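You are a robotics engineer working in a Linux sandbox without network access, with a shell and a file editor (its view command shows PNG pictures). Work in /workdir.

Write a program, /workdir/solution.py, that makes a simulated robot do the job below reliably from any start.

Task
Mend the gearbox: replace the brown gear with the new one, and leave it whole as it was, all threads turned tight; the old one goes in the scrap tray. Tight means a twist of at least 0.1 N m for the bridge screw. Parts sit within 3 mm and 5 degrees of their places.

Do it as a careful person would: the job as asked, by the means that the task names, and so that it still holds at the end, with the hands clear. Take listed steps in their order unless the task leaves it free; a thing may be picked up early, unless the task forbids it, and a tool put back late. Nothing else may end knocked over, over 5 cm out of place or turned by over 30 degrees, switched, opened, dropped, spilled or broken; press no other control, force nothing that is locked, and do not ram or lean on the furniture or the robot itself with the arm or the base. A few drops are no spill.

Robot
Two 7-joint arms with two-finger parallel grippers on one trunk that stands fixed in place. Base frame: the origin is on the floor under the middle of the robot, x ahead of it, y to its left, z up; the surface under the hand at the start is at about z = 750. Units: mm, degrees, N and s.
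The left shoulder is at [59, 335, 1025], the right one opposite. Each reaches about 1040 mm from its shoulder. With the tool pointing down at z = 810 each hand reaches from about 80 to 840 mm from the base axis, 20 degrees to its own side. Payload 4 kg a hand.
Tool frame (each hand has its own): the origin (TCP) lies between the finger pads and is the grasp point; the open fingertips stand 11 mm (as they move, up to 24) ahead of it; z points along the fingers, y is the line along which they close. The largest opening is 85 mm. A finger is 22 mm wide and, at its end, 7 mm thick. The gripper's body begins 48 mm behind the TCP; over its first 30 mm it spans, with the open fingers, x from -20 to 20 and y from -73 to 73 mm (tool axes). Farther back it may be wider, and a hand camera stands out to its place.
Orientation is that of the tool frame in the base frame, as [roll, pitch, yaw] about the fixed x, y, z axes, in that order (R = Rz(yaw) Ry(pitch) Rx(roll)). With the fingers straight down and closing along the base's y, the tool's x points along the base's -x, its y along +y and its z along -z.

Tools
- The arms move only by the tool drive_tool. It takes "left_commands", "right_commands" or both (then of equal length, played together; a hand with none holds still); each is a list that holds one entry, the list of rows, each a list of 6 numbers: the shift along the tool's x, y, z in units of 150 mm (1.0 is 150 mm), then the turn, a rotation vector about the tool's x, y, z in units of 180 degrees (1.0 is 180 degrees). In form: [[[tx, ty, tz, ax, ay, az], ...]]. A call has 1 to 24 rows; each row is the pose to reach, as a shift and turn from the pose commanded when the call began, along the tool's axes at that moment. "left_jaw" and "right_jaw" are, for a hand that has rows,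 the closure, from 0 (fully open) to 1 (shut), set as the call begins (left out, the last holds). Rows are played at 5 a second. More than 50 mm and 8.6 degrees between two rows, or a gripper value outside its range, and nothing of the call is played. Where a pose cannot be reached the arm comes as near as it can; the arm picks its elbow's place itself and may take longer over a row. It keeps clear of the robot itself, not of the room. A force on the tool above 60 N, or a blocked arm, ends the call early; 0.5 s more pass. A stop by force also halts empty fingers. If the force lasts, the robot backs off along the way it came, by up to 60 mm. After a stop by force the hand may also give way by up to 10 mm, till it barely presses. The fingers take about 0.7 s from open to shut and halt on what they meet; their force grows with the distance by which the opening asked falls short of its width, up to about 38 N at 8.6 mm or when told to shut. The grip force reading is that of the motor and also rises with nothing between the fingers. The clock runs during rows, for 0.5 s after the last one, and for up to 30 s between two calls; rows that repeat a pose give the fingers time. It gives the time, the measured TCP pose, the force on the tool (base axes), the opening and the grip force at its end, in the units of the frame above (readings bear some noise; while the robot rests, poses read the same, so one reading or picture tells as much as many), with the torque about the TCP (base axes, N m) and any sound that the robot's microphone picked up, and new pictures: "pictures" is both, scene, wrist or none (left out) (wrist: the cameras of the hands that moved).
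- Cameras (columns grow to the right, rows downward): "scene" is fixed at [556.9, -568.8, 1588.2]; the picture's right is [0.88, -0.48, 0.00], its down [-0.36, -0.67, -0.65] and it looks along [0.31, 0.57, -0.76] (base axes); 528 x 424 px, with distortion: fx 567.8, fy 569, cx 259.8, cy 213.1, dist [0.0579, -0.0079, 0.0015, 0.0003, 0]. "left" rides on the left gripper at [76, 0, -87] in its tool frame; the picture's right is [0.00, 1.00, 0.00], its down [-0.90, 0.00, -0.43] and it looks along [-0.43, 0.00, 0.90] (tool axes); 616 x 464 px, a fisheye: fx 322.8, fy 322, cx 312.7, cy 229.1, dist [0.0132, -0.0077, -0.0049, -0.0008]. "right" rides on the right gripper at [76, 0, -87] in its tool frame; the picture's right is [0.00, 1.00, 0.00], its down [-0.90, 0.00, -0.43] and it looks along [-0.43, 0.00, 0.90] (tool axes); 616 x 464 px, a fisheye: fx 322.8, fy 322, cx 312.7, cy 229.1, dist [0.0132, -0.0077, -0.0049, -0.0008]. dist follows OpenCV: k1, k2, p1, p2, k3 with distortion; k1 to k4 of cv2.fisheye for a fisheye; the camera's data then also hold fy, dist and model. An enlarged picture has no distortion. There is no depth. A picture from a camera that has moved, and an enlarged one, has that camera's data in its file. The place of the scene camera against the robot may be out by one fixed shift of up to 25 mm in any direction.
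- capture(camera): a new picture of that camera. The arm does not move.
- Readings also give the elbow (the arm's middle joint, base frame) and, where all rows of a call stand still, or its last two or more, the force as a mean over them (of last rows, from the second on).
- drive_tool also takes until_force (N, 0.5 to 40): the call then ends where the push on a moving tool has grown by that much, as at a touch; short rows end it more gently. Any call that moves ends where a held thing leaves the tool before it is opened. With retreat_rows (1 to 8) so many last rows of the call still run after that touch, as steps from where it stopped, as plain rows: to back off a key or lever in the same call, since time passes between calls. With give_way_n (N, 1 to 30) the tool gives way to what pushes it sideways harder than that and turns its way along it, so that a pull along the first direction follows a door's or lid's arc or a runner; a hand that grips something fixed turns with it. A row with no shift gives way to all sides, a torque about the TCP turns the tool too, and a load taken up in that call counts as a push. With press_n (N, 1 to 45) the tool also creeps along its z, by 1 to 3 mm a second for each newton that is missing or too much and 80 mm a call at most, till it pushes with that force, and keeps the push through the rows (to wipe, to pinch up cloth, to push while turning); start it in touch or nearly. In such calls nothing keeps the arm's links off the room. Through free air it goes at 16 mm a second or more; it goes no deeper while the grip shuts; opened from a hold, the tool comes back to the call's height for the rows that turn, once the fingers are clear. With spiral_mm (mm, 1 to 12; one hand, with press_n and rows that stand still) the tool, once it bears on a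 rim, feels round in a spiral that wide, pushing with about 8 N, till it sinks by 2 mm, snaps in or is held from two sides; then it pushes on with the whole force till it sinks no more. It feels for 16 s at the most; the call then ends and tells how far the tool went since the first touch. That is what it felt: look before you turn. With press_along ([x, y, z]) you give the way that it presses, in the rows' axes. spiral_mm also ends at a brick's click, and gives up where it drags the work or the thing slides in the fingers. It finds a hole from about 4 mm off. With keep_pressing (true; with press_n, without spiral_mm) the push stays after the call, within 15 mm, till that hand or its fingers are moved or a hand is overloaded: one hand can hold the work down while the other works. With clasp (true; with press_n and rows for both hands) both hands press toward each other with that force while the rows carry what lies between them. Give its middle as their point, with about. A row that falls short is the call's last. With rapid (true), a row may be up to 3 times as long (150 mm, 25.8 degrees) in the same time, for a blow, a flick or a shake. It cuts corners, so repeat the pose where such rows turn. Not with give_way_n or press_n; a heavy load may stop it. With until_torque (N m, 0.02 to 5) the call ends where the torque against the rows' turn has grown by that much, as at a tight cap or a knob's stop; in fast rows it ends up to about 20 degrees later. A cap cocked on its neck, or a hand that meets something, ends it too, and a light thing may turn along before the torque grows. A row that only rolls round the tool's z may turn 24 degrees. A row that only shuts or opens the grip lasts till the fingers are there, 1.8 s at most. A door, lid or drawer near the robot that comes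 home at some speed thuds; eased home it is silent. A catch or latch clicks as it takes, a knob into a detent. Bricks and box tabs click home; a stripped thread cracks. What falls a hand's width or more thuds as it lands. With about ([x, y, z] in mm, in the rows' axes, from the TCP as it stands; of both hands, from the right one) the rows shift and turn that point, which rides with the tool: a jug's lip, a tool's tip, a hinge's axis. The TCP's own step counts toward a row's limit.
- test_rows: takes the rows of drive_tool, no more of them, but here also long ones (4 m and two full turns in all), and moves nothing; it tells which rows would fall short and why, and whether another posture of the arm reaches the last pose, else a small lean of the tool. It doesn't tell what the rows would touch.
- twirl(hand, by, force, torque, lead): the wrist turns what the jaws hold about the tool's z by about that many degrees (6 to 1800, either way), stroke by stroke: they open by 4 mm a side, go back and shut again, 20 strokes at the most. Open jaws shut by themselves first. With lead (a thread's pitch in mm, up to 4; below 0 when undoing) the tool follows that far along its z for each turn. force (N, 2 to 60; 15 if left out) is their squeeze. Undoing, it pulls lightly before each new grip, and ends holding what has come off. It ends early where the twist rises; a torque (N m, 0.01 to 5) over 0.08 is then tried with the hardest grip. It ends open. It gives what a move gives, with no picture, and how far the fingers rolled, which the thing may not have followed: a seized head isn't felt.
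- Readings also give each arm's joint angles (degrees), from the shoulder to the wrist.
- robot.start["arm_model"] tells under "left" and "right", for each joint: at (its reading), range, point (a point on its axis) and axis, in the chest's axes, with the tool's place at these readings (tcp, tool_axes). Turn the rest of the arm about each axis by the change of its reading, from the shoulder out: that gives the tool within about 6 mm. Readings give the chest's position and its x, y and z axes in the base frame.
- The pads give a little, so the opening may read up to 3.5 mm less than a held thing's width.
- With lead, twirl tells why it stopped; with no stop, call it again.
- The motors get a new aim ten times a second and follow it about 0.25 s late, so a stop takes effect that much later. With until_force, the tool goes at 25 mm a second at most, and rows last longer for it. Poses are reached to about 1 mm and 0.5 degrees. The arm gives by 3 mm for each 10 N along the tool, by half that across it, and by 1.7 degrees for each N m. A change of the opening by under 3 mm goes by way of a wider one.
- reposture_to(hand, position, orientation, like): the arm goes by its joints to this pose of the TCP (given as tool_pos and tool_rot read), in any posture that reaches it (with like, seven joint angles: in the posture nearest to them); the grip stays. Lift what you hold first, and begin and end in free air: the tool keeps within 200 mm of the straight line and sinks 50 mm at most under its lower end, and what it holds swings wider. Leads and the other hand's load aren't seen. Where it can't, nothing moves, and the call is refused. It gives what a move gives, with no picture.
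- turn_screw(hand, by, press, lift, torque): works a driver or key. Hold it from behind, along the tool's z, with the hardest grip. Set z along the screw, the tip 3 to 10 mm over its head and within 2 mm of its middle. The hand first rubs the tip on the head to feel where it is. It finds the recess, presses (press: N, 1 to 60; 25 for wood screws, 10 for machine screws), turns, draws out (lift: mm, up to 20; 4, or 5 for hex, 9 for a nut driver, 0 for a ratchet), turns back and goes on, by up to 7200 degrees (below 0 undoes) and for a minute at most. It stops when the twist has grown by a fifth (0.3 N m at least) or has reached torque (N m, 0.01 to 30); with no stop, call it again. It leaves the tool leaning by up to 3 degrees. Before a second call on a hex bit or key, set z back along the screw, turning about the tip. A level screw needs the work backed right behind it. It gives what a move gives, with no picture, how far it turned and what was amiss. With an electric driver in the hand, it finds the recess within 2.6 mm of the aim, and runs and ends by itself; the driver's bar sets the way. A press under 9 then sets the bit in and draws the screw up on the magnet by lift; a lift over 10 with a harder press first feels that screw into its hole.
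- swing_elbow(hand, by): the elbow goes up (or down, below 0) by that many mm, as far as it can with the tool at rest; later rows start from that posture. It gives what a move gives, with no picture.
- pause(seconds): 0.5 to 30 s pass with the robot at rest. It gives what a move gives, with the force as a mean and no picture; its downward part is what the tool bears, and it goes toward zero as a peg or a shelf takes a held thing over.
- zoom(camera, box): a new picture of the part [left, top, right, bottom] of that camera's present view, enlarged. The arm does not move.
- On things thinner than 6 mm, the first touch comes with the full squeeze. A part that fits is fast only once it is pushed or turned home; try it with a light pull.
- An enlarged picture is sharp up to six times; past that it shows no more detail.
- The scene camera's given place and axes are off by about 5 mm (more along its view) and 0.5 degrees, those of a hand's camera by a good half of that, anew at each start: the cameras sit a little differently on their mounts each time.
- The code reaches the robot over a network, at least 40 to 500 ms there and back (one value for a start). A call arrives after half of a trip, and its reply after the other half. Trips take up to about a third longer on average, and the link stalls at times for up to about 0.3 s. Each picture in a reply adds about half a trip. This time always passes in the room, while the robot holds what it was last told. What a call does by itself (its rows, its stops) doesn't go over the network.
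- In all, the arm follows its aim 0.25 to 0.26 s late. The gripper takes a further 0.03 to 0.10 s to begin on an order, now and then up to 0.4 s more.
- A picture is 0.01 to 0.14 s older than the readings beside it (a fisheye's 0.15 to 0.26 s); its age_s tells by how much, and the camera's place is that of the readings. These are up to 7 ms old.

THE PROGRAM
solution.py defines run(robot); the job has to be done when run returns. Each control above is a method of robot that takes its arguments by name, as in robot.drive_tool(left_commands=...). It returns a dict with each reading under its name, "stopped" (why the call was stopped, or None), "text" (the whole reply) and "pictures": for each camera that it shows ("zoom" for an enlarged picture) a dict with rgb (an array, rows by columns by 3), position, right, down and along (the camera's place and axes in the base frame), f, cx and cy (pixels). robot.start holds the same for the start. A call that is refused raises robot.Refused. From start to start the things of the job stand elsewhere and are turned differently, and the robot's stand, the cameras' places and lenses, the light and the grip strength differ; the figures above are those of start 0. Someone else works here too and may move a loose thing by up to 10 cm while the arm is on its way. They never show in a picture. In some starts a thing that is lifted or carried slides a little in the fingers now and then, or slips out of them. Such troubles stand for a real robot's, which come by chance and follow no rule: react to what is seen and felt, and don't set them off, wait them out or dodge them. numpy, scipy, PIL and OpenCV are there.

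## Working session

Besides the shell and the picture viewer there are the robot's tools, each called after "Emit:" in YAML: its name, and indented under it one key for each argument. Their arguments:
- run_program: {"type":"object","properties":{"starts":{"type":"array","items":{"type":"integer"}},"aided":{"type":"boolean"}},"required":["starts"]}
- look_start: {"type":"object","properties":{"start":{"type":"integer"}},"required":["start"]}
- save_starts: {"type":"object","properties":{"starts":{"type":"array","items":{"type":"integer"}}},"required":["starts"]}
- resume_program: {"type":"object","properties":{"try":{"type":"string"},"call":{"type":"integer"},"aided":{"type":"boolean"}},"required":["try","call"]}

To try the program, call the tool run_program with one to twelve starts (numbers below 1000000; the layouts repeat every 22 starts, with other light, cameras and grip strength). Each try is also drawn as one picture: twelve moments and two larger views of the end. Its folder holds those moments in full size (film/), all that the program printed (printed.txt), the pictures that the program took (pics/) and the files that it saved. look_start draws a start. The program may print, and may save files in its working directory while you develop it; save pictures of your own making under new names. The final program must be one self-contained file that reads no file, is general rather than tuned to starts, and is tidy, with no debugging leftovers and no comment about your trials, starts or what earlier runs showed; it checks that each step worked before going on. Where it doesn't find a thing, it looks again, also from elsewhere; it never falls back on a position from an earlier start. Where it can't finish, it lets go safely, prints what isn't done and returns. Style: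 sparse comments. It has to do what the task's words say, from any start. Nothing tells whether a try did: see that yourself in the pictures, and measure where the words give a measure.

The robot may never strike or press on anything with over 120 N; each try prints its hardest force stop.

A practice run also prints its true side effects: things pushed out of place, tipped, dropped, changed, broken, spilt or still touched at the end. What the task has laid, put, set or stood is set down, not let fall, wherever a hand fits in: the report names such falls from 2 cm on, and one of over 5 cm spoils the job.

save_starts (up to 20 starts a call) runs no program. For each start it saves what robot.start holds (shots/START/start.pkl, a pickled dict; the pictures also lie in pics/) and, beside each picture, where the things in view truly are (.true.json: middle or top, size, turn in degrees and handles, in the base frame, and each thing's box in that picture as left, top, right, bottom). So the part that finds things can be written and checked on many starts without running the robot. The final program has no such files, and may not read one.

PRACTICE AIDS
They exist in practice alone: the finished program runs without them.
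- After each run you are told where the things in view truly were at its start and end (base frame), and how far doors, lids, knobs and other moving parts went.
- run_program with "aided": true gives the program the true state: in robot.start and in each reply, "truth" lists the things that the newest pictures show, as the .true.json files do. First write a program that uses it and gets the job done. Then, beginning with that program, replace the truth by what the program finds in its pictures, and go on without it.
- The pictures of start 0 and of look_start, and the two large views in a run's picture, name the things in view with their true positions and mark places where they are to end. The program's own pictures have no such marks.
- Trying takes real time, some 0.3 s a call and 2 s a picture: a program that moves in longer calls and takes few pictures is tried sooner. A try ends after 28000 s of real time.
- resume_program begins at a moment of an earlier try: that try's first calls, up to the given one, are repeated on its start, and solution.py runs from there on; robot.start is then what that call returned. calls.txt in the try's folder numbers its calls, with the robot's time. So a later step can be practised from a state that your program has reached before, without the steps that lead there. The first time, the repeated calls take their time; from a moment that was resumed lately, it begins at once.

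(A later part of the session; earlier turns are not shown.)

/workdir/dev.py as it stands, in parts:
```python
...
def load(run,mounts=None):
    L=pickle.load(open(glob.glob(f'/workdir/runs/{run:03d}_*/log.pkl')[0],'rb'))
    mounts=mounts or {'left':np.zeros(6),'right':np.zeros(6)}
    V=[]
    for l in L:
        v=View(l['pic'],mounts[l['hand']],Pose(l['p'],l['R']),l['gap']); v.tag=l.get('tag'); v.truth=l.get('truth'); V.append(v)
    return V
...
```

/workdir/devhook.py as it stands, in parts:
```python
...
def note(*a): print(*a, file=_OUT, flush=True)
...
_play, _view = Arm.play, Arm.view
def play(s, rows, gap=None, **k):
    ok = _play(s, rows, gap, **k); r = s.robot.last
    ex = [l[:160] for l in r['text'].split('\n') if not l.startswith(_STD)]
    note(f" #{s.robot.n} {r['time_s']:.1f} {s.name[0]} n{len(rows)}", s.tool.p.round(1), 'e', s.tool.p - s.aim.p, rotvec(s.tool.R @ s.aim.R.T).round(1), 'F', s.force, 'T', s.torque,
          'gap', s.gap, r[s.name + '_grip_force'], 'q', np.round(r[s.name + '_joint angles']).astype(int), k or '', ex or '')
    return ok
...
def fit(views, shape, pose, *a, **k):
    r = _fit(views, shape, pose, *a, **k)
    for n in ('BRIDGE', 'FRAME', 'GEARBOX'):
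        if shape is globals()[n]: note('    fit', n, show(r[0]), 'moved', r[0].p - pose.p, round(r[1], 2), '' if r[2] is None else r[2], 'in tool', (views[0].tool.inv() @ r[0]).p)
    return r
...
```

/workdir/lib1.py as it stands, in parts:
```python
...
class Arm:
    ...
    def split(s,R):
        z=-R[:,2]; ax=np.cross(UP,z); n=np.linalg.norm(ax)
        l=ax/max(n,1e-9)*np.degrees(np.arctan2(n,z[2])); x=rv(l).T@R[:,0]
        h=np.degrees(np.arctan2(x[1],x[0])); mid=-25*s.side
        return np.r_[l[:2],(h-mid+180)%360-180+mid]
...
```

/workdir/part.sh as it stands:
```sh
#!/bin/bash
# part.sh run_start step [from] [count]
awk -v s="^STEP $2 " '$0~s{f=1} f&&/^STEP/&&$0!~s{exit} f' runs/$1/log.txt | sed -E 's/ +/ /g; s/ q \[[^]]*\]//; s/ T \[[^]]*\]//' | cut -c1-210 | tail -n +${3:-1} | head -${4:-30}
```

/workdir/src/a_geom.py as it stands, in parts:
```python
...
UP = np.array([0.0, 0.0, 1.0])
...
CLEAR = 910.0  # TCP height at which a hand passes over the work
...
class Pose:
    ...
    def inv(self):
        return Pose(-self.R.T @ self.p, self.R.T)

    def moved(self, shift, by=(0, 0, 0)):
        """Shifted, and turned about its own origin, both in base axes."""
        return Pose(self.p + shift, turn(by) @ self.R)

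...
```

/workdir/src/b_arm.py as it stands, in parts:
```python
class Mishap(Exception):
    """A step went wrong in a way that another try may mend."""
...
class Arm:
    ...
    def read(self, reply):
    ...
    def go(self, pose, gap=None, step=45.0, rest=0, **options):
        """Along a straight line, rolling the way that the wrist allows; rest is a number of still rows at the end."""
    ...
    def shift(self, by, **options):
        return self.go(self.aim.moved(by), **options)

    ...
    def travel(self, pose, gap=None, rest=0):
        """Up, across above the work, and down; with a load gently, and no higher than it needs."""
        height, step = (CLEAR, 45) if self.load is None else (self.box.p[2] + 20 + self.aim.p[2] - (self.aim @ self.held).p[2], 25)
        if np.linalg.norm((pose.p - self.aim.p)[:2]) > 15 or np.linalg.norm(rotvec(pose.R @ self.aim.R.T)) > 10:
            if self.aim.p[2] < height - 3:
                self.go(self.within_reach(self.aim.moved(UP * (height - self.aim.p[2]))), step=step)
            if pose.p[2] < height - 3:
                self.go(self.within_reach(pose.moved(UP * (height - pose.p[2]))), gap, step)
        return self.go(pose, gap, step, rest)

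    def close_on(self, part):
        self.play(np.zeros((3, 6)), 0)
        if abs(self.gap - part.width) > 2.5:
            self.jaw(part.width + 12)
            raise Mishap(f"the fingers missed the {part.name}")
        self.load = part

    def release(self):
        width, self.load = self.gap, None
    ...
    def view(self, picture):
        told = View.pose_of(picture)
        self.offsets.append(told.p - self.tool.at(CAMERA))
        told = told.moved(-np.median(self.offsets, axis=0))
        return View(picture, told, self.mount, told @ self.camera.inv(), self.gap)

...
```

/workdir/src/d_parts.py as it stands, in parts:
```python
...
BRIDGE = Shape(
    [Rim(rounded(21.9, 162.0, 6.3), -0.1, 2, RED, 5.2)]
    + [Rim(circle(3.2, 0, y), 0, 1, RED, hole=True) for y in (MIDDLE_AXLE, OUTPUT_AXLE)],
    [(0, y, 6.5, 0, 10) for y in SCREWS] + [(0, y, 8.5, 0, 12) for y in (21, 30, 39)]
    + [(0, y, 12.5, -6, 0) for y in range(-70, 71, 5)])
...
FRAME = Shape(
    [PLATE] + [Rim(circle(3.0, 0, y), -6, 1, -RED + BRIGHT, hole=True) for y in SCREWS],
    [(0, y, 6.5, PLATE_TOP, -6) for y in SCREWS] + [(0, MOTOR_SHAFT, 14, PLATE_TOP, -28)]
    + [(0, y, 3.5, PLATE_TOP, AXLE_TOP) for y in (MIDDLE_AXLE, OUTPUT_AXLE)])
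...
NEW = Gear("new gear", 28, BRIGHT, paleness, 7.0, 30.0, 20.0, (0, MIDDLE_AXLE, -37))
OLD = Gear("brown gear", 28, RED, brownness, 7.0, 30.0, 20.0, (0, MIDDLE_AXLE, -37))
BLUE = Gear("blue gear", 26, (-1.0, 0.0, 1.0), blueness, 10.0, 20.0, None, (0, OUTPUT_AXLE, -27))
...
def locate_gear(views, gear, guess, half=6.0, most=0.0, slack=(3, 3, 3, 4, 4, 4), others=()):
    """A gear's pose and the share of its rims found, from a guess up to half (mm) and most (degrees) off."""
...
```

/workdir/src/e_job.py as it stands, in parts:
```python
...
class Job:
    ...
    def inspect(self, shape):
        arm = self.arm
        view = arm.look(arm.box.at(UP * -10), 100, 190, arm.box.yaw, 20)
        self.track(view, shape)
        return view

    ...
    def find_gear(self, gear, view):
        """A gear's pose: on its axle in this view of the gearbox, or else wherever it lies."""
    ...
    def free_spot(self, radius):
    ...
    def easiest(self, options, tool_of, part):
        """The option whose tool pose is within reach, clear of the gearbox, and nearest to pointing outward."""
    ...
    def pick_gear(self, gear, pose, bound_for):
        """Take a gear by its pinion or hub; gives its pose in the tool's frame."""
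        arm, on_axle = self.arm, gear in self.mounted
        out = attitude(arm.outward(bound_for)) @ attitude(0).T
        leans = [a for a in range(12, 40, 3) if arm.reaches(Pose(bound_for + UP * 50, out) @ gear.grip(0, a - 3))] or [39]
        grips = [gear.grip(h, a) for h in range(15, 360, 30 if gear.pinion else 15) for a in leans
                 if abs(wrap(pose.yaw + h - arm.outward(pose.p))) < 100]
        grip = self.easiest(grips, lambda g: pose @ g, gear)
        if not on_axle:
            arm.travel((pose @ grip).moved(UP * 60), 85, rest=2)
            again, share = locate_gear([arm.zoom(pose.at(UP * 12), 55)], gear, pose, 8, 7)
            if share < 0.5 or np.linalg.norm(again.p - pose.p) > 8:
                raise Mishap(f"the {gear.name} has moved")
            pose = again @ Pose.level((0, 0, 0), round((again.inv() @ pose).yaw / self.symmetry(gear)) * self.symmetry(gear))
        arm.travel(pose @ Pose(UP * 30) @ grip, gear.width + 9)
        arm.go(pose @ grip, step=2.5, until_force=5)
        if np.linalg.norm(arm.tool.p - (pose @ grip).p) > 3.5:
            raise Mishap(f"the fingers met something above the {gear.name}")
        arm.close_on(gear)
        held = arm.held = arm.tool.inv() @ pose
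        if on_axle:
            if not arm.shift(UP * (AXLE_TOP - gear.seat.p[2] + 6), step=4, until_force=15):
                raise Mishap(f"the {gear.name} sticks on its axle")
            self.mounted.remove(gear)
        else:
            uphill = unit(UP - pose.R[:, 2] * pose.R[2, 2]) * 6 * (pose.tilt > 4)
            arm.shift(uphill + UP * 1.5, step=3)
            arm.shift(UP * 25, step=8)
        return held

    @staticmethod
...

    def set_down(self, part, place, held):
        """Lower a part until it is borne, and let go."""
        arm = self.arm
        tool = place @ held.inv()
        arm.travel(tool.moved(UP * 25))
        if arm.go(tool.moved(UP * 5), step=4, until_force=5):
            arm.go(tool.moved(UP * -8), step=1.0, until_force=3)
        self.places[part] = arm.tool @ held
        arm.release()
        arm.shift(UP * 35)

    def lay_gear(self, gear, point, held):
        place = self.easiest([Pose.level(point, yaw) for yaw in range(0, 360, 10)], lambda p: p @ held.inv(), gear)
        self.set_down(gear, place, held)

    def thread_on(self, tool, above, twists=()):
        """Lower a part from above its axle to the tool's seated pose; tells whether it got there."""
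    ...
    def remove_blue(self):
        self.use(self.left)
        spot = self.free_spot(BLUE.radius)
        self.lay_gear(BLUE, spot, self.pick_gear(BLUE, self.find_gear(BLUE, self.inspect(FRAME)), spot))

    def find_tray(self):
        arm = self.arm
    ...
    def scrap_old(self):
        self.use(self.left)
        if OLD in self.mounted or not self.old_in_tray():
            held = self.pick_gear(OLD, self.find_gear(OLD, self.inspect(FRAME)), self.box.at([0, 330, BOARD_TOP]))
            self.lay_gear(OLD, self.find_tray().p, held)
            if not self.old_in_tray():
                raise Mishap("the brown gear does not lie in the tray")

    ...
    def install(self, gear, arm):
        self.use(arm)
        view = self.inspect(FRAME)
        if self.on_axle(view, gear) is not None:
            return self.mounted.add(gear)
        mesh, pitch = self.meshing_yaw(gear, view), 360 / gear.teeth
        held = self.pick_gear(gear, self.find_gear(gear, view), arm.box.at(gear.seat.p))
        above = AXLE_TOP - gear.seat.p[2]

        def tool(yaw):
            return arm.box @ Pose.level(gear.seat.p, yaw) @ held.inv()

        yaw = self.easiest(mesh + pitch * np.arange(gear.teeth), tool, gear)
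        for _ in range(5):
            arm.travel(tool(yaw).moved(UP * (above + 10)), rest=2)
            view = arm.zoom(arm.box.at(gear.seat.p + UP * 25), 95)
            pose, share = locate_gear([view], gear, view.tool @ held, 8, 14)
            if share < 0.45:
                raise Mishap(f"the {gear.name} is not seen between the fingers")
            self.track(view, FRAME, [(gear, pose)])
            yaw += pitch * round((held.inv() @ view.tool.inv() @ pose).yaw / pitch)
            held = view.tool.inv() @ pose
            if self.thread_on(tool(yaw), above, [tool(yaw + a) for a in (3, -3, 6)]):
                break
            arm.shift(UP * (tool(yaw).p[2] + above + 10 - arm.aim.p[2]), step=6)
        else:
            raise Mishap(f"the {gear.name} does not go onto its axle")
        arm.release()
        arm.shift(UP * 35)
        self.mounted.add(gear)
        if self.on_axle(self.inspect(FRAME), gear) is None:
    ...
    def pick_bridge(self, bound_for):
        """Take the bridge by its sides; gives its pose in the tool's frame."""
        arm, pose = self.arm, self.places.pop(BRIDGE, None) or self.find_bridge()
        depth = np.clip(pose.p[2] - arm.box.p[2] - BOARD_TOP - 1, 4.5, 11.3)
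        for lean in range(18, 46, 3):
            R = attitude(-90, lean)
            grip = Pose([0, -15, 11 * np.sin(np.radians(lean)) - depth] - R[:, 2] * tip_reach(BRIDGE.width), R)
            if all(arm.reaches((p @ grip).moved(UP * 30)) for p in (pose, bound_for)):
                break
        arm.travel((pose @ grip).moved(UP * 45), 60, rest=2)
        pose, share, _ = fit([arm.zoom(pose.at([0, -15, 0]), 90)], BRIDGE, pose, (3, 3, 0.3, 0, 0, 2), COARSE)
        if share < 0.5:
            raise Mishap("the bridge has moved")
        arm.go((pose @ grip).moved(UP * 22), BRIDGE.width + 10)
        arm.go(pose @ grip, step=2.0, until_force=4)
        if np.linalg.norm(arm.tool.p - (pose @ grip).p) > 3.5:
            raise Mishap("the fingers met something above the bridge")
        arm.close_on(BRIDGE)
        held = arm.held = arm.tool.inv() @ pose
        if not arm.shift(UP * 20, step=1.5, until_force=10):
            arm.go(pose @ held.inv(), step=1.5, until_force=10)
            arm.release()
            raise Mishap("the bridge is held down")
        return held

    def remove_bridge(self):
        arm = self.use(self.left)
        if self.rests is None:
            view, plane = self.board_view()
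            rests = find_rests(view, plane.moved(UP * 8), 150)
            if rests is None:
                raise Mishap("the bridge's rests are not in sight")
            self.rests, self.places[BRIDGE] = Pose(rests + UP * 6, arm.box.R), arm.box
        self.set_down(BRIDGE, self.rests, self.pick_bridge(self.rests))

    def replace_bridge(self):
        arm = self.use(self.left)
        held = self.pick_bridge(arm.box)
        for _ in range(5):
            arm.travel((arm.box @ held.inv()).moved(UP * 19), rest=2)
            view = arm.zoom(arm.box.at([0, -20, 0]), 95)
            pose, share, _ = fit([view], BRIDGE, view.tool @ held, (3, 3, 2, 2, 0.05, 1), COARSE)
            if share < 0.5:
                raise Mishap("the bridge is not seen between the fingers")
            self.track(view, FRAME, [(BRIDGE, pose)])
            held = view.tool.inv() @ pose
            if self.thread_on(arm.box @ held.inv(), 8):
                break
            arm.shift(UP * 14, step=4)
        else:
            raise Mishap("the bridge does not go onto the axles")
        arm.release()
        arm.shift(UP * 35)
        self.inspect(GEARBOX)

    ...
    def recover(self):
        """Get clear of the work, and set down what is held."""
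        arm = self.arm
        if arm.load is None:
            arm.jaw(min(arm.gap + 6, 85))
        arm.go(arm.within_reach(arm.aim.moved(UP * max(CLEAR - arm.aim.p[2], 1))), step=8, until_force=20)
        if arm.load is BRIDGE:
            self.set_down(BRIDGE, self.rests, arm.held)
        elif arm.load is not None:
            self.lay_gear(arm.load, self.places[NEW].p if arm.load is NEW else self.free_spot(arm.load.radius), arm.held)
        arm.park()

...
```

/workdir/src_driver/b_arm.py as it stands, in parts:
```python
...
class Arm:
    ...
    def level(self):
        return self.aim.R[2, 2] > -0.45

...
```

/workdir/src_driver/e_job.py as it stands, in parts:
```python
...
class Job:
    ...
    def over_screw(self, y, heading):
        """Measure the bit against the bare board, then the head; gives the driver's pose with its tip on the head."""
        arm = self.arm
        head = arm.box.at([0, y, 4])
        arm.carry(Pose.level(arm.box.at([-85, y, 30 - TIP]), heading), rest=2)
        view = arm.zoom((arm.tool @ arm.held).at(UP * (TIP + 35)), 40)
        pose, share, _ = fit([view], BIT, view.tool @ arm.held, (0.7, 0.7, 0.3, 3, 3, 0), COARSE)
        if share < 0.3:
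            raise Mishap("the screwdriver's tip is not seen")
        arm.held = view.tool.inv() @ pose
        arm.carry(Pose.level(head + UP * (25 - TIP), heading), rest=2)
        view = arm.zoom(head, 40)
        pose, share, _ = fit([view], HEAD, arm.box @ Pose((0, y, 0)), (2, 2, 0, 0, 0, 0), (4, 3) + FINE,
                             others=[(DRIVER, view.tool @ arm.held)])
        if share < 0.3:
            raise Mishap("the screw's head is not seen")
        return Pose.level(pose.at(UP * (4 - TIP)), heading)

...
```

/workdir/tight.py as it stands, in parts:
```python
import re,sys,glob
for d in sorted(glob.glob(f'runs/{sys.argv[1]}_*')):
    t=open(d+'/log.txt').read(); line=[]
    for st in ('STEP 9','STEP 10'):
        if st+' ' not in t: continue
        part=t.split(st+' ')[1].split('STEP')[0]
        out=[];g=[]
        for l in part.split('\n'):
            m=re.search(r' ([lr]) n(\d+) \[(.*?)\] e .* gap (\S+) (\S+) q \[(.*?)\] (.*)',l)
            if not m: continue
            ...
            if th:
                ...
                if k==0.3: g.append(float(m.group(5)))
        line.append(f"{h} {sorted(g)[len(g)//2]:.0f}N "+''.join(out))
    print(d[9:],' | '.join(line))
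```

```bash
cd /workdir && python - <<'P'
def sub(f,a,b,n=1):
    s=open(f).read(); assert s.count(a)==n,(f,a,s.count(a)); open(f,'w').write(s.replace(a,b))
J='src/e_job.py'; B='src/b_arm.py'
sub(B,'def close_on(self, part):','def close_on(self, part, pose):')
sub(B,'''        self.load = part

''','''        self.load, self.held = part, self.tool.inv() @ pose

    def holding_at(self, pose):
        """The tool's pose that brings the load to this one."""
        return pose @ self.held.inv()

''')
sub(B,'''        height, step = (CLEAR, 45) if self.load is None else (self.box.p[2] + 20 + self.aim.p[2] - (self.aim @ self.held).p[2], 25)
''','''        height, step = CLEAR, 45
        if self.load is not None:
            height, step = self.box.p[2] + 20 - (self.aim.R @ self.held.p)[2], 25
''')
sub(J,'''        """Take a gear by its pinion or hub; gives its pose in the tool's frame."""''','''        """Take a gear by its pinion or hub."""''')
sub(J,'''        arm.close_on(gear)
        held = arm.held = arm.tool.inv() @ pose
''','''        arm.close_on(gear, pose)
''')
sub(J,'''            arm.shift(UP * 25, step=8)
        return held
''','''            arm.shift(UP * 25, step=8)
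''')
sub(J,'''    def set_down(self, part, place, held):
        """Lower a part until it is borne, and let go."""
        arm = self.arm
        tool = place @ held.inv()
''','''    def set_down(self, place):
        """Lower the load until it is borne, and let go."""
        arm = self.arm
        tool = arm.holding_at(place)
''')
sub(J,'self.places[part] = arm.tool @ held','self.places[arm.load] = arm.tool @ arm.held')
sub(J,'''    def lay_gear(self, gear, point, held):
        place = self.easiest([Pose.level(point, yaw) for yaw in range(0, 360, 10)], lambda p: p @ held.inv(), gear)
        self.set_down(gear, place, held)
''','''    def lay_gear(self, point):
        places = [Pose.level(point, yaw) for yaw in range(0, 360, 10)]
        self.set_down(self.easiest(places, self.arm.holding_at, self.arm.load))
''')
sub(J,'''        self.lay_gear(BLUE, spot, self.pick_gear(BLUE, self.find_gear(BLUE, self.inspect(FRAME)), spot))
''','''        self.pick_gear(BLUE, self.find_gear(BLUE, self.inspect(FRAME)), spot)
        self.lay_gear(spot)
''')
sub(J,'''            held = self.pick_gear(OLD,''','''            self.pick_gear(OLD,''')
sub(J,'self.lay_gear(OLD, self.find_tray().p, held)','self.lay_gear(self.find_tray().p)')
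sub(J,'        held = self.pick_gear(gear,','        self.pick_gear(gear,')
sub(J,'return arm.box @ Pose.level(gear.seat.p, yaw) @ held.inv()','return arm.holding_at(arm.box @ Pose.level(gear.seat.p, yaw))')
sub(J,'locate_gear([view], gear, view.tool @ held, 8, 14)','locate_gear([view], gear, view.tool @ arm.held, 8, 14)')
sub(J,'''            yaw += pitch * round((held.inv() @ view.tool.inv() @ pose).yaw / pitch)
            held = view.tool.inv() @ pose
''','''            yaw += pitch * round(((view.tool @ arm.held).inv() @ pose).yaw / pitch)
            arm.held = view.tool.inv() @ pose
''')
sub(J,'''        """Take the bridge by its sides; gives its pose in the tool's frame."""''','''        """Take the bridge by its sides, with the screws hanging in it."""''')
sub(J,'''        arm.close_on(BRIDGE)
        held = arm.held = arm.tool.inv() @ pose
''','''        arm.close_on(BRIDGE, pose)
''')
sub(J,'arm.go(pose @ held.inv(), step=1.5, until_force=10)','arm.go(arm.holding_at(pose), step=1.5, until_force=10)')
sub(J,'''            raise Mishap("the bridge is held down")
        return held
''','''            raise Mishap("the bridge is held down")
''')
sub(J,'''        self.set_down(BRIDGE, self.rests, self.pick_bridge(self.rests))
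''','''        self.pick_bridge(self.rests)
        self.set_down(self.rests)
''')
sub(J,'        held = self.pick_bridge(arm.box)','        self.pick_bridge(arm.box)')
sub(J,'arm.travel((arm.box @ held.inv()).moved(UP * 19), rest=2)','arm.travel(arm.holding_at(arm.box).moved(UP * 19), rest=2)')
sub(J,'fit([view], BRIDGE, view.tool @ held,','fit([view], BRIDGE, view.tool @ arm.held,')
sub(J,'''            held = view.tool.inv() @ pose
            if self.thread_on(arm.box @ held.inv(), 8):''','''            arm.held = view.tool.inv() @ pose
            if self.thread_on(arm.holding_at(arm.box), 8):''')
sub(J,'self.set_down(BRIDGE, self.rests, arm.held)','self.set_down(self.rests)')
sub(J,'self.lay_gear(arm.load, self.places[NEW].p if arm.load is NEW else self.free_spot(arm.load.radius), arm.held)','self.lay_gear(self.places[NEW].p if arm.load is NEW else self.free_spot(arm.load.radius))')
sub('devhook.py','''    ok = _play(s, rows, gap, **k); r = s.robot.last
''','''    try: ok = _play(s, rows, gap, **k)
    except Mishap as e: note(f" #{s.robot.n} MISHAP {e}", s.tool.p, s.gap, len(rows), [l[:200] for l in s.robot.last['text'].split('\\n') if not l.startswith(_STD)]); raise
    r = s.robot.last
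''')
sub('tight.py',"        line.append(","        if g: line.append(")
P
grep -n "held" src/e_job.py; python tight.py 032
```

```text
301:        self.places[arm.load] = arm.tool @ arm.held
382:            pose, share = locate_gear([view], gear, view.tool @ arm.held, 8, 14)
386:            yaw += pitch * round(((view.tool @ arm.held).inv() @ pose).yaw / pitch)
387:            arm.held = view.tool.inv() @ pose
422:            raise Mishap("the bridge is held down")
441:            pose, share, _ = fit([view], BRIDGE, view.tool @ arm.held, (3, 3, 2, 2, 0.05, 1), COARSE)
445:            arm.held = view.tool.inv() @ pose
458:        """Get clear of the work, and set down what is held."""
start101 r 43N --------- P.14L3 W.18T3
start111 l 37N --------- P.14T10 | r 37N -------L7- P.14- W.18- W.18T14
start112 l 27N -------L5- P.14- W.18T7 | l 27N -------L6- P.14L4 W.18B14 W.18B14 W.12T3
start113 l 22N --------- P.14- W.18- W.18- W.12T3 | r 22N --------- P.14- W.18- W.18- W.12T11
start114 
start115 
start116 l 44N --------L5 P.14- W.18T14 | r 44N -------L5- P.14- W.18T14
start117 r 39N --------- P.14- W.18T14 | r 39N --------- P.14T3
start118 l 35N --------- P.14T4 | r 35N --------- P.14T5
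start119 l 22N --------- P.14- W.18T7 | l 22N --------- P.14- W.18B14 W.18T14
start120 l 43N --------- P.14T4 | r 43N --------- P.14T2
start121 l 35N --------- P.14T3 | r 35N --------- P.14- W.18- W.18- W.12T2
```

```bash
cd /workdir && grep -h "press_n" runs/032_start1{11,12,13,16,19,21}/log.txt | grep until_torque | sed -E 's/ +/ /g; s/ e \[[^]]*\] \[[^]]*\]//; s/gap.*q \[.* (-?[0-9]+)\] \{/q7 \1 {/; s/.press_n.: 45//; s/stopped in//' | cut -c1-190
```

```text
 #278 735.9 r n14 [649.9 -96.1 876.4] F [-3.6 -7.5 44.3] T [-0.19 0.42 0.11] q7 -42 {'until_torque': 0.18000000000000002, } 
 #286 751.3 r n14 [649.7 -94.8 876.9] F [-0.2 -0.3 2.8] T [ 0. 0.09 -0.03] q7 -42 {'until_torque': 0.18000000000000002, } [' row 14 (right hand): the torque grew by the amount asked; the com
 #243 610.0 l n14 [698.7 150. 876.8] F [-1.6 0.7 3.6] T [0.01 0.06 0. ] q7 -8 {'until_torque': 0.18000000000000002, } [' row 7 (left hand): the torque grew by the amount asked; the commanded
 #286 767.8 l n14 [697.2 1.7 876.8] F [-1. -1. 2.4] T [0.04 0.07 0.01] q7 43 {'until_torque': 0.18000000000000002, } ['stops so far: 1', ' row 14 (left hand): the arm was blocked; the comman
 #294 785.3 l n14 [697.4 3. 876.9] F [-0.7 -0.4 2. ] T [-0.01 0.08 0. ] q7 44 {'until_torque': 0.18000000000000002, } ['stops so far: 2', ' row 14 (left hand): the arm was blocked; the comma
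 #302 798.3 l n14 [696.1 7.8 876.7] F [-0.8 -0.4 2.8] T [ 0.03 0.04 -0.02] q7 -28 {'until_torque': 0.12, } ['stops so far: 2', ' row 3 (left hand): the torque grew by the amount asked; the c
 #243 657.8 l n14 [697.7 44.5 876.3] F [-10. 0.9 44.5] T [0.23 0.4 0.1 ] q7 43 {'until_torque': 0.18000000000000002, } 
 #251 675.6 l n14 [697.6 45.2 876.2] F [-10.8 0.7 45. ] T [0.26 0.39 0.15] q7 43 {'until_torque': 0.18000000000000002, } 
 #259 689.6 l n14 [699. 50.6 876.7] F [-0.1 0.2 2.8] T [0.02 0.04 0.02] q7 -29 {'until_torque': 0.12, } [' row 3 (left hand): the torque grew by the amount asked; the commanded pose is now t
 #303 859.4 r n14 [702.5 -97.5 876.4] F [-5.8 -8.7 44.9] T [-0.1 0.35 0.13] q7 -43 {'until_torque': 0.18000000000000002, } 
 #311 877.0 r n14 [703.2 -97.4 876.1] F [-8.6 -8.2 45.6] T [-0.12 0.52 0.12] q7 -44 {'until_torque': 0.18000000000000002, } 
 #319 892.6 r n14 [703.1 -94.8 877.1] F [-1.4 0.2 1.2] T [-0.01 0.04 0. ] q7 -18 {'until_torque': 0.12, } [' row 11 (right hand): the torque grew by the amount asked; the commanded pose is n
 #266 706.3 l n14 [649. 42.1 876.7] F [-0.8 0.7 4.1] T [0.02 0.09 0. ] q7 36 {'until_torque': 0.18000000000000002, } [' row 14 (left hand): the torque grew by the amount asked; the commanded
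 #310 862.2 r n14 [650.4 -94.7 876.9] F [-2.2 -0.8 3.2] T [ 0. 0.06 -0.01] q7 -32 {'until_torque': 0.18000000000000002, } [' row 14 (right hand): the torque grew by the amount asked; the com
 #254 726.8 l n14 [699.2 149.3 876.7] F [-1.8 1. 3.7] T [0.05 0.05 0.03] q7 -6 {'until_torque': 0.18000000000000002, } [' row 7 (left hand): the torque grew by the amount asked; the commande
 #297 915.1 l n14 [695.9 -0.6 877.2] F [-0.9 0.2 2.8] T [0.07 0.08 0.02] q7 43 {'until_torque': 0.18000000000000002, } ['stops so far: 1', ' row 14 (left hand): the arm was blocked; the comm
 #305 933.9 l n14 [696.3 0.4 877.1] F [-0.6 0.2 2.3] T [0.01 0.01 0.04] q7 40 {'until_torque': 0.18000000000000002, } ['stops so far: 1', ' row 14 (left hand): the torque grew by the amount 
 #297 753.9 r n14 [601. -44.6 876.3] F [-3.8 -6.6 44.1] T [-0.21 0.36 0.08] q7 -42 {'until_torque': 0.18000000000000002, } 
 #305 769.8 r n14 [600.5 -43. 876.2] F [-3.8 -6.4 44.8] T [-0.25 0.22 0.14] q7 -44 {'until_torque': 0.18000000000000002, } 
 #313 781.5 r n14 [596. -43.6 876.6] F [-1.3 -1.2 3.1] T [ 0.02 0.04 -0.01] q7 31 {'until_torque': 0.12, } [' row 2 (right hand): the torque grew by the amount asked; the commanded pose is n
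```

```bash
cd /workdir && cat x6.py; cat x7.py; for d in runs/02[2-8]_start20 runs/028_start4; do echo $d $(diff <(tail -5 $d/solution.py) <(tail -5 x6.py) >/dev/null && echo x6) $(wc -l < $d/log.txt); done; cat runs/027_start102/printed.txt | cut -c1-300; ls runs/027_start102 | grep -v pkl
```

```text
def _exp(job):
    job.find_gearbox()
    for y in SCREWS:
        floor = job.take_screw(y); arm = job.arm; r = arm.robot
        def yaw(tag):
            arm.go(job.screw_pose(y, 25)); arm.jaw(60)
            rep = r.capture(camera=arm.name); note('YAW', tag, [(t['centre'][:2], t['yaw']) for t in rep.get('truth') or [] if 'bridge screw' in t['name']]); arm.jaw(0)
        if y < 0:
            job.wind_back(1, y, floor + 0.6); arm.roll(STROKE, 0.3, 0, until_torque=0.3)
            job.wind_back(0, y, floor + 0.6); arm.jaw(0); ok = job.bears(0.14, 36, 1.5); g = r.last[arm.name + '_grip_force']
            job.leave_screw(y)
            yaw(f'pinch {ok} {g}')
        else:
            job.leave_screw(y); arm.jaw(0)
        for torque in (0.18, 0.18, 0.12, 0.12, 0.12):
            ok = job.wring(y, floor, torque)
            yaw(f'{torque} {"STOP" if ok else "-"}')
        arm.go(job.screw_pose(y, 40))
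    arm.park()
Job.steps = lambda job: [('exp', lambda: _exp(job))]
Job.recover = lambda job: 1 / 0
def _exp(job):
    job.find_gearbox()
    y = SCREWS[1]
    floor = job.take_screw(y); arm = job.arm; r = arm.robot
    def yaw(tag):
        arm.jaw(16); arm.go(job.screw_pose(y, 25)); arm.jaw(60)
        rep = r.capture(camera=arm.name); note('YAW', tag, [(t['centre'][:2], t['yaw']) for t in rep.get('truth') or [] if 'bridge screw' in t['name']]); arm.jaw(16)
        arm.go(job.screw_pose(y, floor + 1), step=4, rest=2)
    import re
    def test(speed, thr, shut=True):
        job.wind_back(0, y, floor + 0.6)
        if shut: arm.jaw(0)
        ok = job.bears(thr, min(speed * 10, 140), speed)
        m = re.search(r'row (\d+)', arm.stopped or '')
        return f"{thr}:{('T' if ok else 'L') + m.group(1) if m else '-'}"
    for speed in (3, 6, 12, 24):
        note('RES free', speed, [test(speed, t, False) for t in (0.06, 0.08, 0.1)])
        out = []
        for thr in (0.1, 0.12, 0.14, 0.16, 0.18, 0.2, 0.23, 0.26, 0.3):
            out.append(test(speed, thr))
            if len(out) > 1 and out[-1][-1] == out[-2][-1] == '-': break
        note('RES', speed, out); yaw(speed)
    job.leave_screw(y); arm.park()
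Job.steps = lambda job: [('exp', lambda: _exp(job))]
Job.recover = lambda job: 1 / 0
runs/022_start20 12
runs/023_start20 86
runs/024_start20 x6 55
runs/025_start20 x6 150
runs/026_start20 x6 166
runs/027_start20 375
runs/028_start20 105
runs/028_start4 171
0: 24s; 1: 102s; 2: 106s; 3: 42s; 4: 28s; 5: 29s; 6: 43s; 7: 42s; 8: 33s; 9: 185s; 10: 210s; 11: 4s; The gearbox is mended.
calls.txt
film
film.png
log.txt
pics
printed.txt
solution.py
state0.txt
state1.txt
state10.txt
state11.txt
state2.txt
state3.txt
state4.txt
state5.txt
state6.txt
state7.txt
state8.txt
state9.txt
```

```bash
cd /workdir && for d in runs/02[4-8]_*; do if grep -q YAW $d/log.txt; then echo $d; grep "YAW\|RES" $d/log.txt | cut -c1-150; fi; done
```

```text
runs/024_start13
YAW start [([646.0, -50.0], -90.0), ([646.0, -194.0], -90.0)]
runs/024_start20
YAW start [([696.0, -50.0], -90.0), ([696.0, -194.0], -90.0)]
runs/024_start4
YAW start [([596.0, 0.0], -90.0), ([596.0, -144.0], -90.0)]
runs/024_start9
YAW start [([696.0, 150.0], -90.0), ([696.0, 6.0], -90.0)]
runs/025_start20
YAW pinch [([696.0, -50.0], -99.0), ([696.0, -194.0], -90.0)]
YAW 0.2 - [([696.0, -50.0], -103.0), ([696.0, -194.0], -90.0)]
YAW 0.2 - [([696.0, -50.0], -105.0), ([695.0, -194.0], -90.0)]
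YAW 0.12 - [([696.0, -51.0], -105.0), ([695.0, -195.0], -90.0)]
YAW 0.13 - [([695.0, -51.0], -105.0), ([695.0, -195.0], -90.0)]
YAW 0.14 - [([695.0, -51.0], -106.0), ([695.0, -195.0], -90.0)]
YAW pinch [([695.0, -51.0], -106.0), ([695.0, -195.0], -98.0)]
YAW 0.2 - [([695.0, -51.0], -106.0), ([695.0, -195.0], -101.0)]
runs/025_start4
YAW pinch [([596.0, 0.0], -111.0), ([596.0, -144.0], -90.0)]
YAW 0.2 - [([596.0, 0.0], -111.0), ([596.0, -144.0], -90.0)]
YAW 0.2 - [([596.0, 0.0], -111.0), ([595.0, -144.0], -90.0)]
YAW 0.12 - [([596.0, 0.0], -111.0), ([595.0, -144.0], -90.0)]
YAW 0.13 - [([596.0, -1.0], -112.0), ([595.0, -145.0], -90.0)]
YAW 0.14 - [([595.0, -1.0], -112.0), ([595.0, -145.0], -90.0)]
YAW pinch [([595.0, -1.0], -112.0), ([595.0, -145.0], -110.0)]
YAW 0.2 - [([595.0, 0.0], -112.0), ([595.0, -144.0], -112.0)]
YAW 0.2 - [([595.0, 0.0], -112.0), ([595.0, -144.0], -113.0)]
YAW 0.12 STOP [([595.0, 0.0], -112.0), ([595.0, -144.0], -113.0)]
YAW 0.13 - [([595.0, 0.0], -112.0), ([595.0, -144.0], -114.0)]
YAW 0.14 STOP [([595.0, 0.0], -112.0), ([595.0, -144.0], -115.0)]
runs/025_start9
YAW pinch [([696.0, 150.0], -101.0), ([696.0, 6.0], -90.0)]
YAW 0.2 - [([696.0, 150.0], -104.0), ([695.0, 6.0], -90.0)]
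YAW 0.2 STOP [([696.0, 150.0], -104.0), ([696.0, 6.0], -90.0)]
YAW 0.12 - [([695.0, 150.0], -106.0), ([695.0, 6.0], -90.0)]
YAW 0.13 - [([695.0, 150.0], -107.0), ([695.0, 6.0], -90.0)]
runs/026_start20
YAW 0.18 - [([697.0, -50.0], -100.0), ([696.0, -194.0], -90.0)]
YAW 0.18 - [([697.0, -50.0], -103.0), ([696.0, -194.0], -90.0)]
YAW 0.12 STOP [([697.0, -49.0], -105.0), ([697.0, -193.0], -90.0)]
YAW 0.12 - [([697.0, -49.0], -107.0), ([697.0, -193.0], -90.0)]
YAW 0.12 STOP [([697.0, -49.0], -107.0), ([697.0, -193.0], -90.0)]
YAW pinch False 20.4 [([697.0, -49.0], -107.0), ([696.0, -193.0], -101.0)]
YAW 0.18 - [([697.0, -49.0], -107.0), ([697.0, -193.0], -105.0)]
YAW 0.18 - [([698.0, -49.0], -107.0), ([698.0, -193.0], -107.0)]
YAW 0.12 STOP [([698.0, -49.0], -107.0), ([698.0, -193.0], -109.0)]
YAW 0.12 STOP [([698.0, -49.0], -107.0), ([698.0, -193.0], -111.0)]
YAW 0.12 - [([698.0, -49.0], -107.0), ([698.0, -193.0], -112.0)]
runs/026_start7
YAW 0.18 - [([697.0, 0.0], -93.0), ([696.0, -144.0], -90.0)]
YAW 0.18 - [([697.0, 1.0], -95.0), ([696.0, -143.0], -90.0)]
YAW 0.12 - [([697.0, 1.0], -97.0), ([697.0, -143.0], -90.0)]
YAW 0.12 STOP [([697.0, 1.0], -99.0), ([697.0, -143.0], -90.0)]
YAW 0.12 STOP [([697.0, 1.0], -100.0), ([697.0, -143.0], -90.0)]
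YAW pinch False 38.3 [([697.0, 1.0], -100.0), ([697.0, -143.0], -108.0)]
YAW 0.18 - [([698.0, 1.0], -100.0), ([697.0, -143.0], -110.0)]
YAW 0.18 - [([698.0, 1.0], -100.0), ([698.0, -143.0], -111.0)]
YAW 0.12 STOP [([698.0, 1.0], -100.0), ([698.0, -143.0], -111.0)]
YAW 0.12 - [([698.0, 1.0], -100.0), ([698.0, -143.0], -113.0)]
YAW 0.12 STOP [([698.0, 2.0], -100.0), ([698.0, -142.0], -113.0)]
runs/026_start8
YAW 0.18 - [([647.0, 100.0], -100.0), ([646.0, -44.0], -90.0)]
YAW 0.18 - [([647.0, 100.0], -103.0), ([646.0, -44.0], -90.0)]
YAW 0.12 STOP [([647.0, 99.0], -103.0), ([647.0, -45.0], -90.0)]
YAW 0.12 STOP [([647.0, 99.0], -104.0), ([647.0, -45.0], -90.0)]
YAW 0.12 STOP [([647.0, 99.0], -104.0), ([647.0, -45.0], -90.0)]
YAW pinch False 22.9 [([647.0, 99.0], -104.0), ([646.0, -45.0], -101.0)]
YAW 0.18 - [([647.0, 100.0], -104.0), ([647.0, -44.0], -103.0)]
YAW 0.18 - [([647.0, 100.0], -104.0), ([647.0, -44.0], -105.0)]
YAW 0.12 STOP [([647.0, 100.0], -104.0), ([647.0, -44.0], -105.0)]
YAW 0.12 STOP [([648.0, 101.0], -104.0), ([648.0, -43.0], -107.0)]
YAW 0.12 STOP [([648.0, 101.0], -104.0), ([648.0, -43.0], -107.0)]
runs/028_start20
RES free 3 ['0.06:-', '0.08:-', '0.1:-']
RES 3 ['0.1:-', '0.12:-']
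YAW 3 [([696.0, -50.0], -90.0), ([696.0, -194.0], -96.0)]
RES free 6 ['0.06:-', '0.08:-', '0.1:-']
RES 6 ['0.1:-', '0.12:-']
YAW 6 [([696.0, -50.0], -90.0), ([696.0, -194.0], -97.0)]
RES free 12 ['0.06:-', '0.08:-', '0.1:-']
RES 12 ['0.1:-', '0.12:-']
YAW 12 [([696.0, -50.0], -90.0), ([696.0, -194.0], -99.0)]
RES free 24 ['0.06:-', '0.08:-', '0.1:-']
RES 24 ['0.1:-', '0.12:-']
YAW 24 [([696.0, -50.0], -90.0), ([696.0, -194.0], -100.0)]
runs/028_start4
RES free 3 ['0.06:-', '0.08:-', '0.1:-']
RES 3 ['0.1:T10', '0.12:T3', '0.14:T3', '0.16:T4', '0.18:T5', '0.2:T6', '0.23:-', '0.26:-']
YAW 3 [([596.0, 0.0], -90.0), ([595.0, -144.0], -111.0)]
RES free 6 ['0.06:-', '0.08:-', '0.1:-']
RES 6 ['0.1:T3', '0.12:T4', '0.14:T5', '0.16:T5', '0.18:T5', '0.2:-', '0.23:-']
YAW 6 [([596.0, 0.0], -90.0), ([596.0, -144.0], -114.0)]
RES free 12 ['0.06:-', '0.08:-', '0.1:-']
RES 12 ['0.1:T3', '0.12:T3', '0.14:T3', '0.16:T3', '0.18:T3', '0.2:T3', '0.23:-', '0.26:-']
YAW 12 [([596.0, 0.0], -90.0), ([595.0, -144.0], -116.0)]
RES free 24 ['0.06:-', '0.08:-', '0.1:-']
RES 24 ['0.1:T1', '0.12:T2', '0.14:T2', '0.16:T2', '0.18:T2', '0.2:-', '0.23:-']
YAW 24 [([596.0, 0.0], -90.0), ([595.0, -144.0], -117.0)]
```

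```bash
cd /workdir; ls src_driver; diff src_driver/e_job.py src_027/e_job.py | grep '^<' | cut -c3-200 | head -130; diff src_driver/d_parts.py src_027/d_parts.py | grep '^<' | cut -c3-200 | head -60; for d in runs/01[5-9]_* runs/02[0-3]_*; do echo $d $(cut -c1-260 $d/printed.txt | tr '\n' ' ' | cut -c1-260); done
```

```text
a_geom.py
b_arm.py
c_vision.py
d_parts.py
e_job.py
SCREW_HEAD, SCREW_OPENING = 10.6, 16.0
TIGHT = 0.16  # N m, with a margin over what is asked
        self.box = None
                ("tighten the second screw", lambda: self.tighten(SCREWS[1]))]
        """Open, and roll to where a stroke begins; way is 1 for tightening, -1 for undoing."""
        self.arm.roll(-self.arm.side * self.arm.wrist + 1e-3)
    def head_height(self, y, floor):
        self.leave_screw(y)
        height = self.touch(y, 0, floor + 4) - floor
        self.arm.go(self.screw_pose(y, 20))
        return height
        floor, arm = self.take_screw(y), self.arm
        for stroke in range(16):
            self.wind_back(1, y, floor + np.clip(2.7 - 0.4 * stroke, 0.5, 1.5))
            arm.jaw(0)
            if not arm.roll(STROKE, 0.9 if stroke < 5 else 0.3, until_torque=0.07) and stroke >= 5:
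                if self.head_height(y, floor) < 4.7:
                    break
                arm.go(self.screw_pose(y, 14), SCREW_OPENING)
                arm.go(self.screw_pose(y, floor + 1), step=3)
        else:
            raise Mishap("the screw does not draw home")
        arm.go(self.screw_pose(y, 14), SCREW_OPENING)
        for torque in (0.08, 0.1, 0.12, 0.14, 0.14, 0.16):
            arm.go(self.screw_pose(y, floor + 0.3), SCREW_OPENING, step=3, rest=2)
            arm.jaw(0)
            arm.roll(36, per_row=1.5, until_torque=torque)
            arm.roll(-20, 0, SCREW_OPENING)
        self.leave_screw(y)
    def scrap_old(self):
        arm = self.use(self.left)
        held = self.pick_gear(OLD, self.find_gear(OLD), self.box.at([0, 330, BOARD_TOP]))
        self.lay_gear(OLD, tray.p, held)
        pose, share = locate_gear([arm.zoom(tray.p, 70)], OLD, self.places[OLD], 10)
        if share < 0.35 or np.linalg.norm(pose.p - tray.p) > 20:
            raise Mishap("the brown gear does not lie in the tray")
        place = Pose(rests + UP * 6, arm.box.R)
        self.set_down(BRIDGE, place, self.pick_bridge(arm.box, place))
    # The screwdriver

    def find_driver(self):
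        arm = self.arm
        stations = [self.box.at([x, y, BOARD_TOP]) for x, y in ((-70, -170), (-50, 30), (60, -200), (100, 0), (0, 200))]
        for station in stations:
            view = arm.look(station, 170, 280, self.box.yaw, 25)
            fits = [fit([view], DRIVER, guess, (6, 6, 5, 2, 2, 6), COARSE)[:2]
                    for guess in driver_guesses(view, Pose(np.r_[station[:2], TABLE + 22]), 200)]
            pose, share = max(fits, key=lambda f: f[1])
            if share > 0.25:
                return pose, view
        raise Mishap("the screwdriver is not in sight")

    def pick_driver(self):
        heads = [self.box.at([0, y, 0]) for y in SCREWS]
        arm = self.use(min((self.left, self.right), key=lambda a: max(abs(np.linalg.norm((h - a.shoulder)[:2]) - 680) for h in heads)))
        pose, view = self.find_driver()
        arm.travel((pose @ DRIVER_GRIP).moved(UP * 60), 85, rest=2)
        close = arm.zoom(pose.p, 110)
        again, share, _ = fit([close], DRIVER, pose, (4, 4, 2, 1, 1, 3), COARSE)
        if share < 0.3:
            raise Mishap("the screwdriver has moved")
        pose = fit([view, close], DRIVER, again, (2, 2, 4, 1, 1, 1), FINE)[0]
        self.places.setdefault(DRIVER, pose)
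        arm.go((pose @ DRIVER_GRIP).moved(UP * 30), DRIVER.width + 14)
        arm.go(pose @ DRIVER_GRIP, step=3, until_force=5)
        arm.close_on(DRIVER)
        arm.held = arm.tool.inv() @ pose
        arm.shift(UP * 30, step=8)

    def over_screw(self, y, heading):
        """Measure the bit against the bare board, then the head; gives the driver's pose with its tip on the head."""
        arm = self.arm
        head = arm.box.at([0, y, 4])
        arm.carry(Pose.level(arm.box.at([-85, y, 30 - TIP]), heading), rest=2)
        view = arm.zoom((arm.tool @ arm.held).at(UP * (TIP + 35)), 40)
        pose, share, _ = fit([view], BIT, view.tool @ arm.held, (0.7, 0.7, 0.3, 3, 3, 0), COARSE)
        if share < 0.3:
            raise Mishap("the screwdriver's tip is not seen")
        arm.held = view.tool.inv() @ pose
        arm.carry(Pose.level(head + UP * (25 - TIP), heading), rest=2)
        view = arm.zoom(head, 40)
        pose, share, _ = fit([view], HEAD, arm.box @ Pose((0, y, 0)), (2, 2, 0, 0, 0, 0), (4, 3) + FINE,
                             others=[(DRIVER, view.tool @ arm.held)])
        if share < 0.3:
            raise Mishap("the screw's head is not seen")
        return Pose.level(pose.at(UP * (4 - TIP)), heading)
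        """Get clear of the work with empty fingers."""
            self.set_down(BRIDGE, self.places[BRIDGE], arm.held)
            self.lay_gear(arm.load, self.free_spot(arm.load.radius), arm.held)
        for _ in range(3):
            try:
                step()
                break
            except Mishap as trouble:
                print(f"Could not {name}: {trouble}")
                job.recover()
        else:
            print("Not done: " + "; ".join(name for name, _ in steps[i:]))
    job.arm.park()
HEAD = Shape([Outline(((0, 5.4), (3, 5.4), (4, 4.4)), -RED)])
# The screwdriver's frame: origin in its yellow collar, where it is held, z towards the cap, x down as it lies.
TIP, CAP = -118.0, 79.0
YELLOW = np.array([0.4, 0.5, -0.9])
BIT = Shape([Outline(((TIP + 1, 0.8), (TIP + 6, 2.8), (TIP + 16, 2.8)), -BRIGHT), Outline(((TIP + 16, 3.0), (-15, 3.0)))],
            [(0, 0, 2.7, TIP + 16.2, -15), (0, 0, 13.9, -14.8, 9), (0, 0, 14.5, 9.2, 22), (0, 0, 17.3, 22, 87)])
DRIVER = Shape(BIT.rims + [Outline(((-15, 9.5), (-13, 12.1), (-7, 13.6), (9, 12.8)), YELLOW),
                           Outline(((70, 17.0), (78, 16.6), (83, 13.5), (87, 7.0)), YELLOW)], BIT.cylinders)
DRIVER.name, DRIVER.width = "screwdriver", 27.2
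DRIVER_GRIP = Pose(UP * -1 - 13.5 * attitude(0, 74)[:, 2], attitude(0, 74))



def driver_guesses(view, plane, half):
    """How the screwdriver may lie: two yellow spots with its dark handle between them."""
    points, colours, seen = view.plan(plane, half, 2.0)
    yellow = cv2.GaussianBlur(((colours[..., :2].min(2) - colours[..., 2]) * seen).astype(np.float32), (0, 0), 1.5)
    headings, scores = np.arange(0, 180, 4), []
    for heading in headings:
        def at(*places):
            steps = np.round(np.array(places) @ turn(UP * heading)[:2, :2].T / 2).astype(int)
            return np.array([np.roll(yellow, -step, (0, 1)) for step in steps])

        around = at((41, 25), (41, -25), (-41, 25), (-41, -25)).mean(0)
        scores.append(at((41, 0), (-41, 0)).min(0) - (at((-15, 0), (0, 0), (15, 0)).max(0) + around) / 2)
    k, *i = np.unravel_index(np.argmax(scores), np.shape(scores))
    lying = Pose((41 - CAP, 0, -1), turn([0, 86.5, 0]))
    return [Pose.level(points[tuple(i)], headings[k] + flip) @ lying for flip in (0, 180)]
runs/015_start8
runs/016_start3 ERR Refused('it found no way there; nothing moved')
runs/016_start4 ERR Refused('it found no way there; nothing moved')
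runs/016_start8 ERR Refused('it found no way there; nothing moved')
runs/016_start9 ERR Refused('it found no way there; nothing moved')
runs/017_start3
runs/017_start4 ERR Refused('it found no way there; nothing moved')
runs/017_start8
runs/017_start9 ERR Refused('-4 is not a number from 0 to 528')
runs/018_start4
runs/018_start9
runs/019_start20
runs/019_start4 Could not exp: the driver slipped out of the fingers ERR ZeroDivisionError('division by zero')
runs/019_start9
runs/020_start3
runs/020_start4
runs/021_start20 Could not exp: the screwdriver slipped out of the fingers ERR ZeroDivisionError('division by zero')
runs/021_start3 Could not exp: the screw's head is not seen ERR ZeroDivisionError('division by zero')
runs/021_start4
runs/021_start9
runs/022_start20
runs/023_start20 Could not exp: stopped in row 5 (right hand): the held thing left the tool; the commanded pose is now the measured one ERR ZeroDivisionError('division by zero')
runs/023_start4
runs/023_start9 Could not exp: stopped in row 1 (left hand): the held thing left the tool; the commanded pose is now the measured one ERR ZeroDivisionError('division by zero')
```

```bash
cd /workdir && cat runs/032_*/log.txt | grep -o "stopped in row.*" | sed -E 's/row [0-9]+ \((left|right) hand\)//' | cut -c1-170 | sort | uniq -c | sort -rn | head; ./part.sh 032_start113 9 5 12
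```

```text
     60 stopped in : the force on the tool changed by as much as was asked; the commanded pose now lies on the row's line, as far along as the tool go"]
     57 stopped in : the force on the tool changed by as much as was asked; the commanded pose now lies on the row's line, as far along as the tool got"]
     20 stopped in : the torque grew by the amount asked; the commanded pose is now the measured one']
     17 stopped in : the force on the tool changed by as much as was asked; the commanded pose now lies on the row's line, as far along as the tool g"]
      9 stopped in : the held thing left the tool; the commanded pose is now the measured one']
      3 stopped in : the arm was blocked; the commanded pose is now the measured one']
 #206 495.9 l n1 [697. 52. 886.7] e [0.05 0.97 0.12] [-0.2 0.1 0.2] F [-0.7 -0.1 0.7] gap 15.4 0.1 
 #207 497.6 l n5 [697.2 51.2 876.5] e [ 0.22 0.32 -0.05] [-0.1 0.1 0.1] F [0.4 0. 0.6] gap 15.4 0.1 {'until_force': 4} 
 #208 500.1 l n12 [696.3 51.1 873. ] e [-0.66 0.25 0.01] [-0.2 -0.1 0.1] F [-0.4 -0.5 0.6] gap 15.4 0.4 {'until_force': 3} ["stopped in row 9 (left hand): the force on the tool changed by as much as was asked; 
 #209 501.0 l n1 [696.1 51.1 874.9] e [-0.84 0.29 0.4 ] [-0.4 -0.1 0.1] F [-0.4 -0.1 0.1] gap 15.4 0.1 
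 #210 504.7 l n10 [697.6 51.3 875.3] e [0.66 0.49 0.8 ] [0.2 0. 0.4] F [0.4 0.4 0.8] gap 15.4 0.0 
 #211 511.5 l n16 [696.7 50.6 874.5] e [-0.24 -0.21 0.9 ] [-0.1 0.1 -0.3] F [-1.4 -2.4 0.5] gap 10.2 22.0 {'until_torque': 0.3} 
 #212 518.3 l n16 [696. 50. 873.8] e [-0.94 -0.81 -0.7 ] [-0.1 -0. -0. ] F [ 0.7 -0.7 -0.5] gap 15.6 0.1 
 #213 526.1 l n16 [696.9 50.7 873.7] e [-0.04 -0.11 0.1 ] [ 0.1 -0. 0.1] F [-1. -0.2 -0.1] gap 10.7 22.1 {'until_torque': 0.3} 
 #214 532.9 l n16 [697.1 50.8 876.3] e [ 0.16 -0.01 1.8 ] [ 0. -0.1 -0.1] F [-0.5 -0.8 -0.6] gap 15.3 0.0 
 #215 539.6 l n16 [696.7 50.5 875.9] e [-0.24 -0.31 2.3 ] [ 0.1 -0. -0.4] F [-3.5 0.5 1.1] gap 10.4 22.1 {'until_torque': 0.3} 
 #216 547.3 l n17 [697.6 51. 875.1] e [0.66 0.19 0.6 ] [ 0. -0.1 -0.1] F [-0.6 -0.8 -1.3] gap 15.5 0.1 
 #217 554.1 l n16 [697. 50.7 874. ] e [ 0.06 -0.11 0.4 ] [ 0.1 -0. -0.2] F [-0.5 -2.1 0.1] gap 10.5 21.7 {'until_torque': 0.3} 
```

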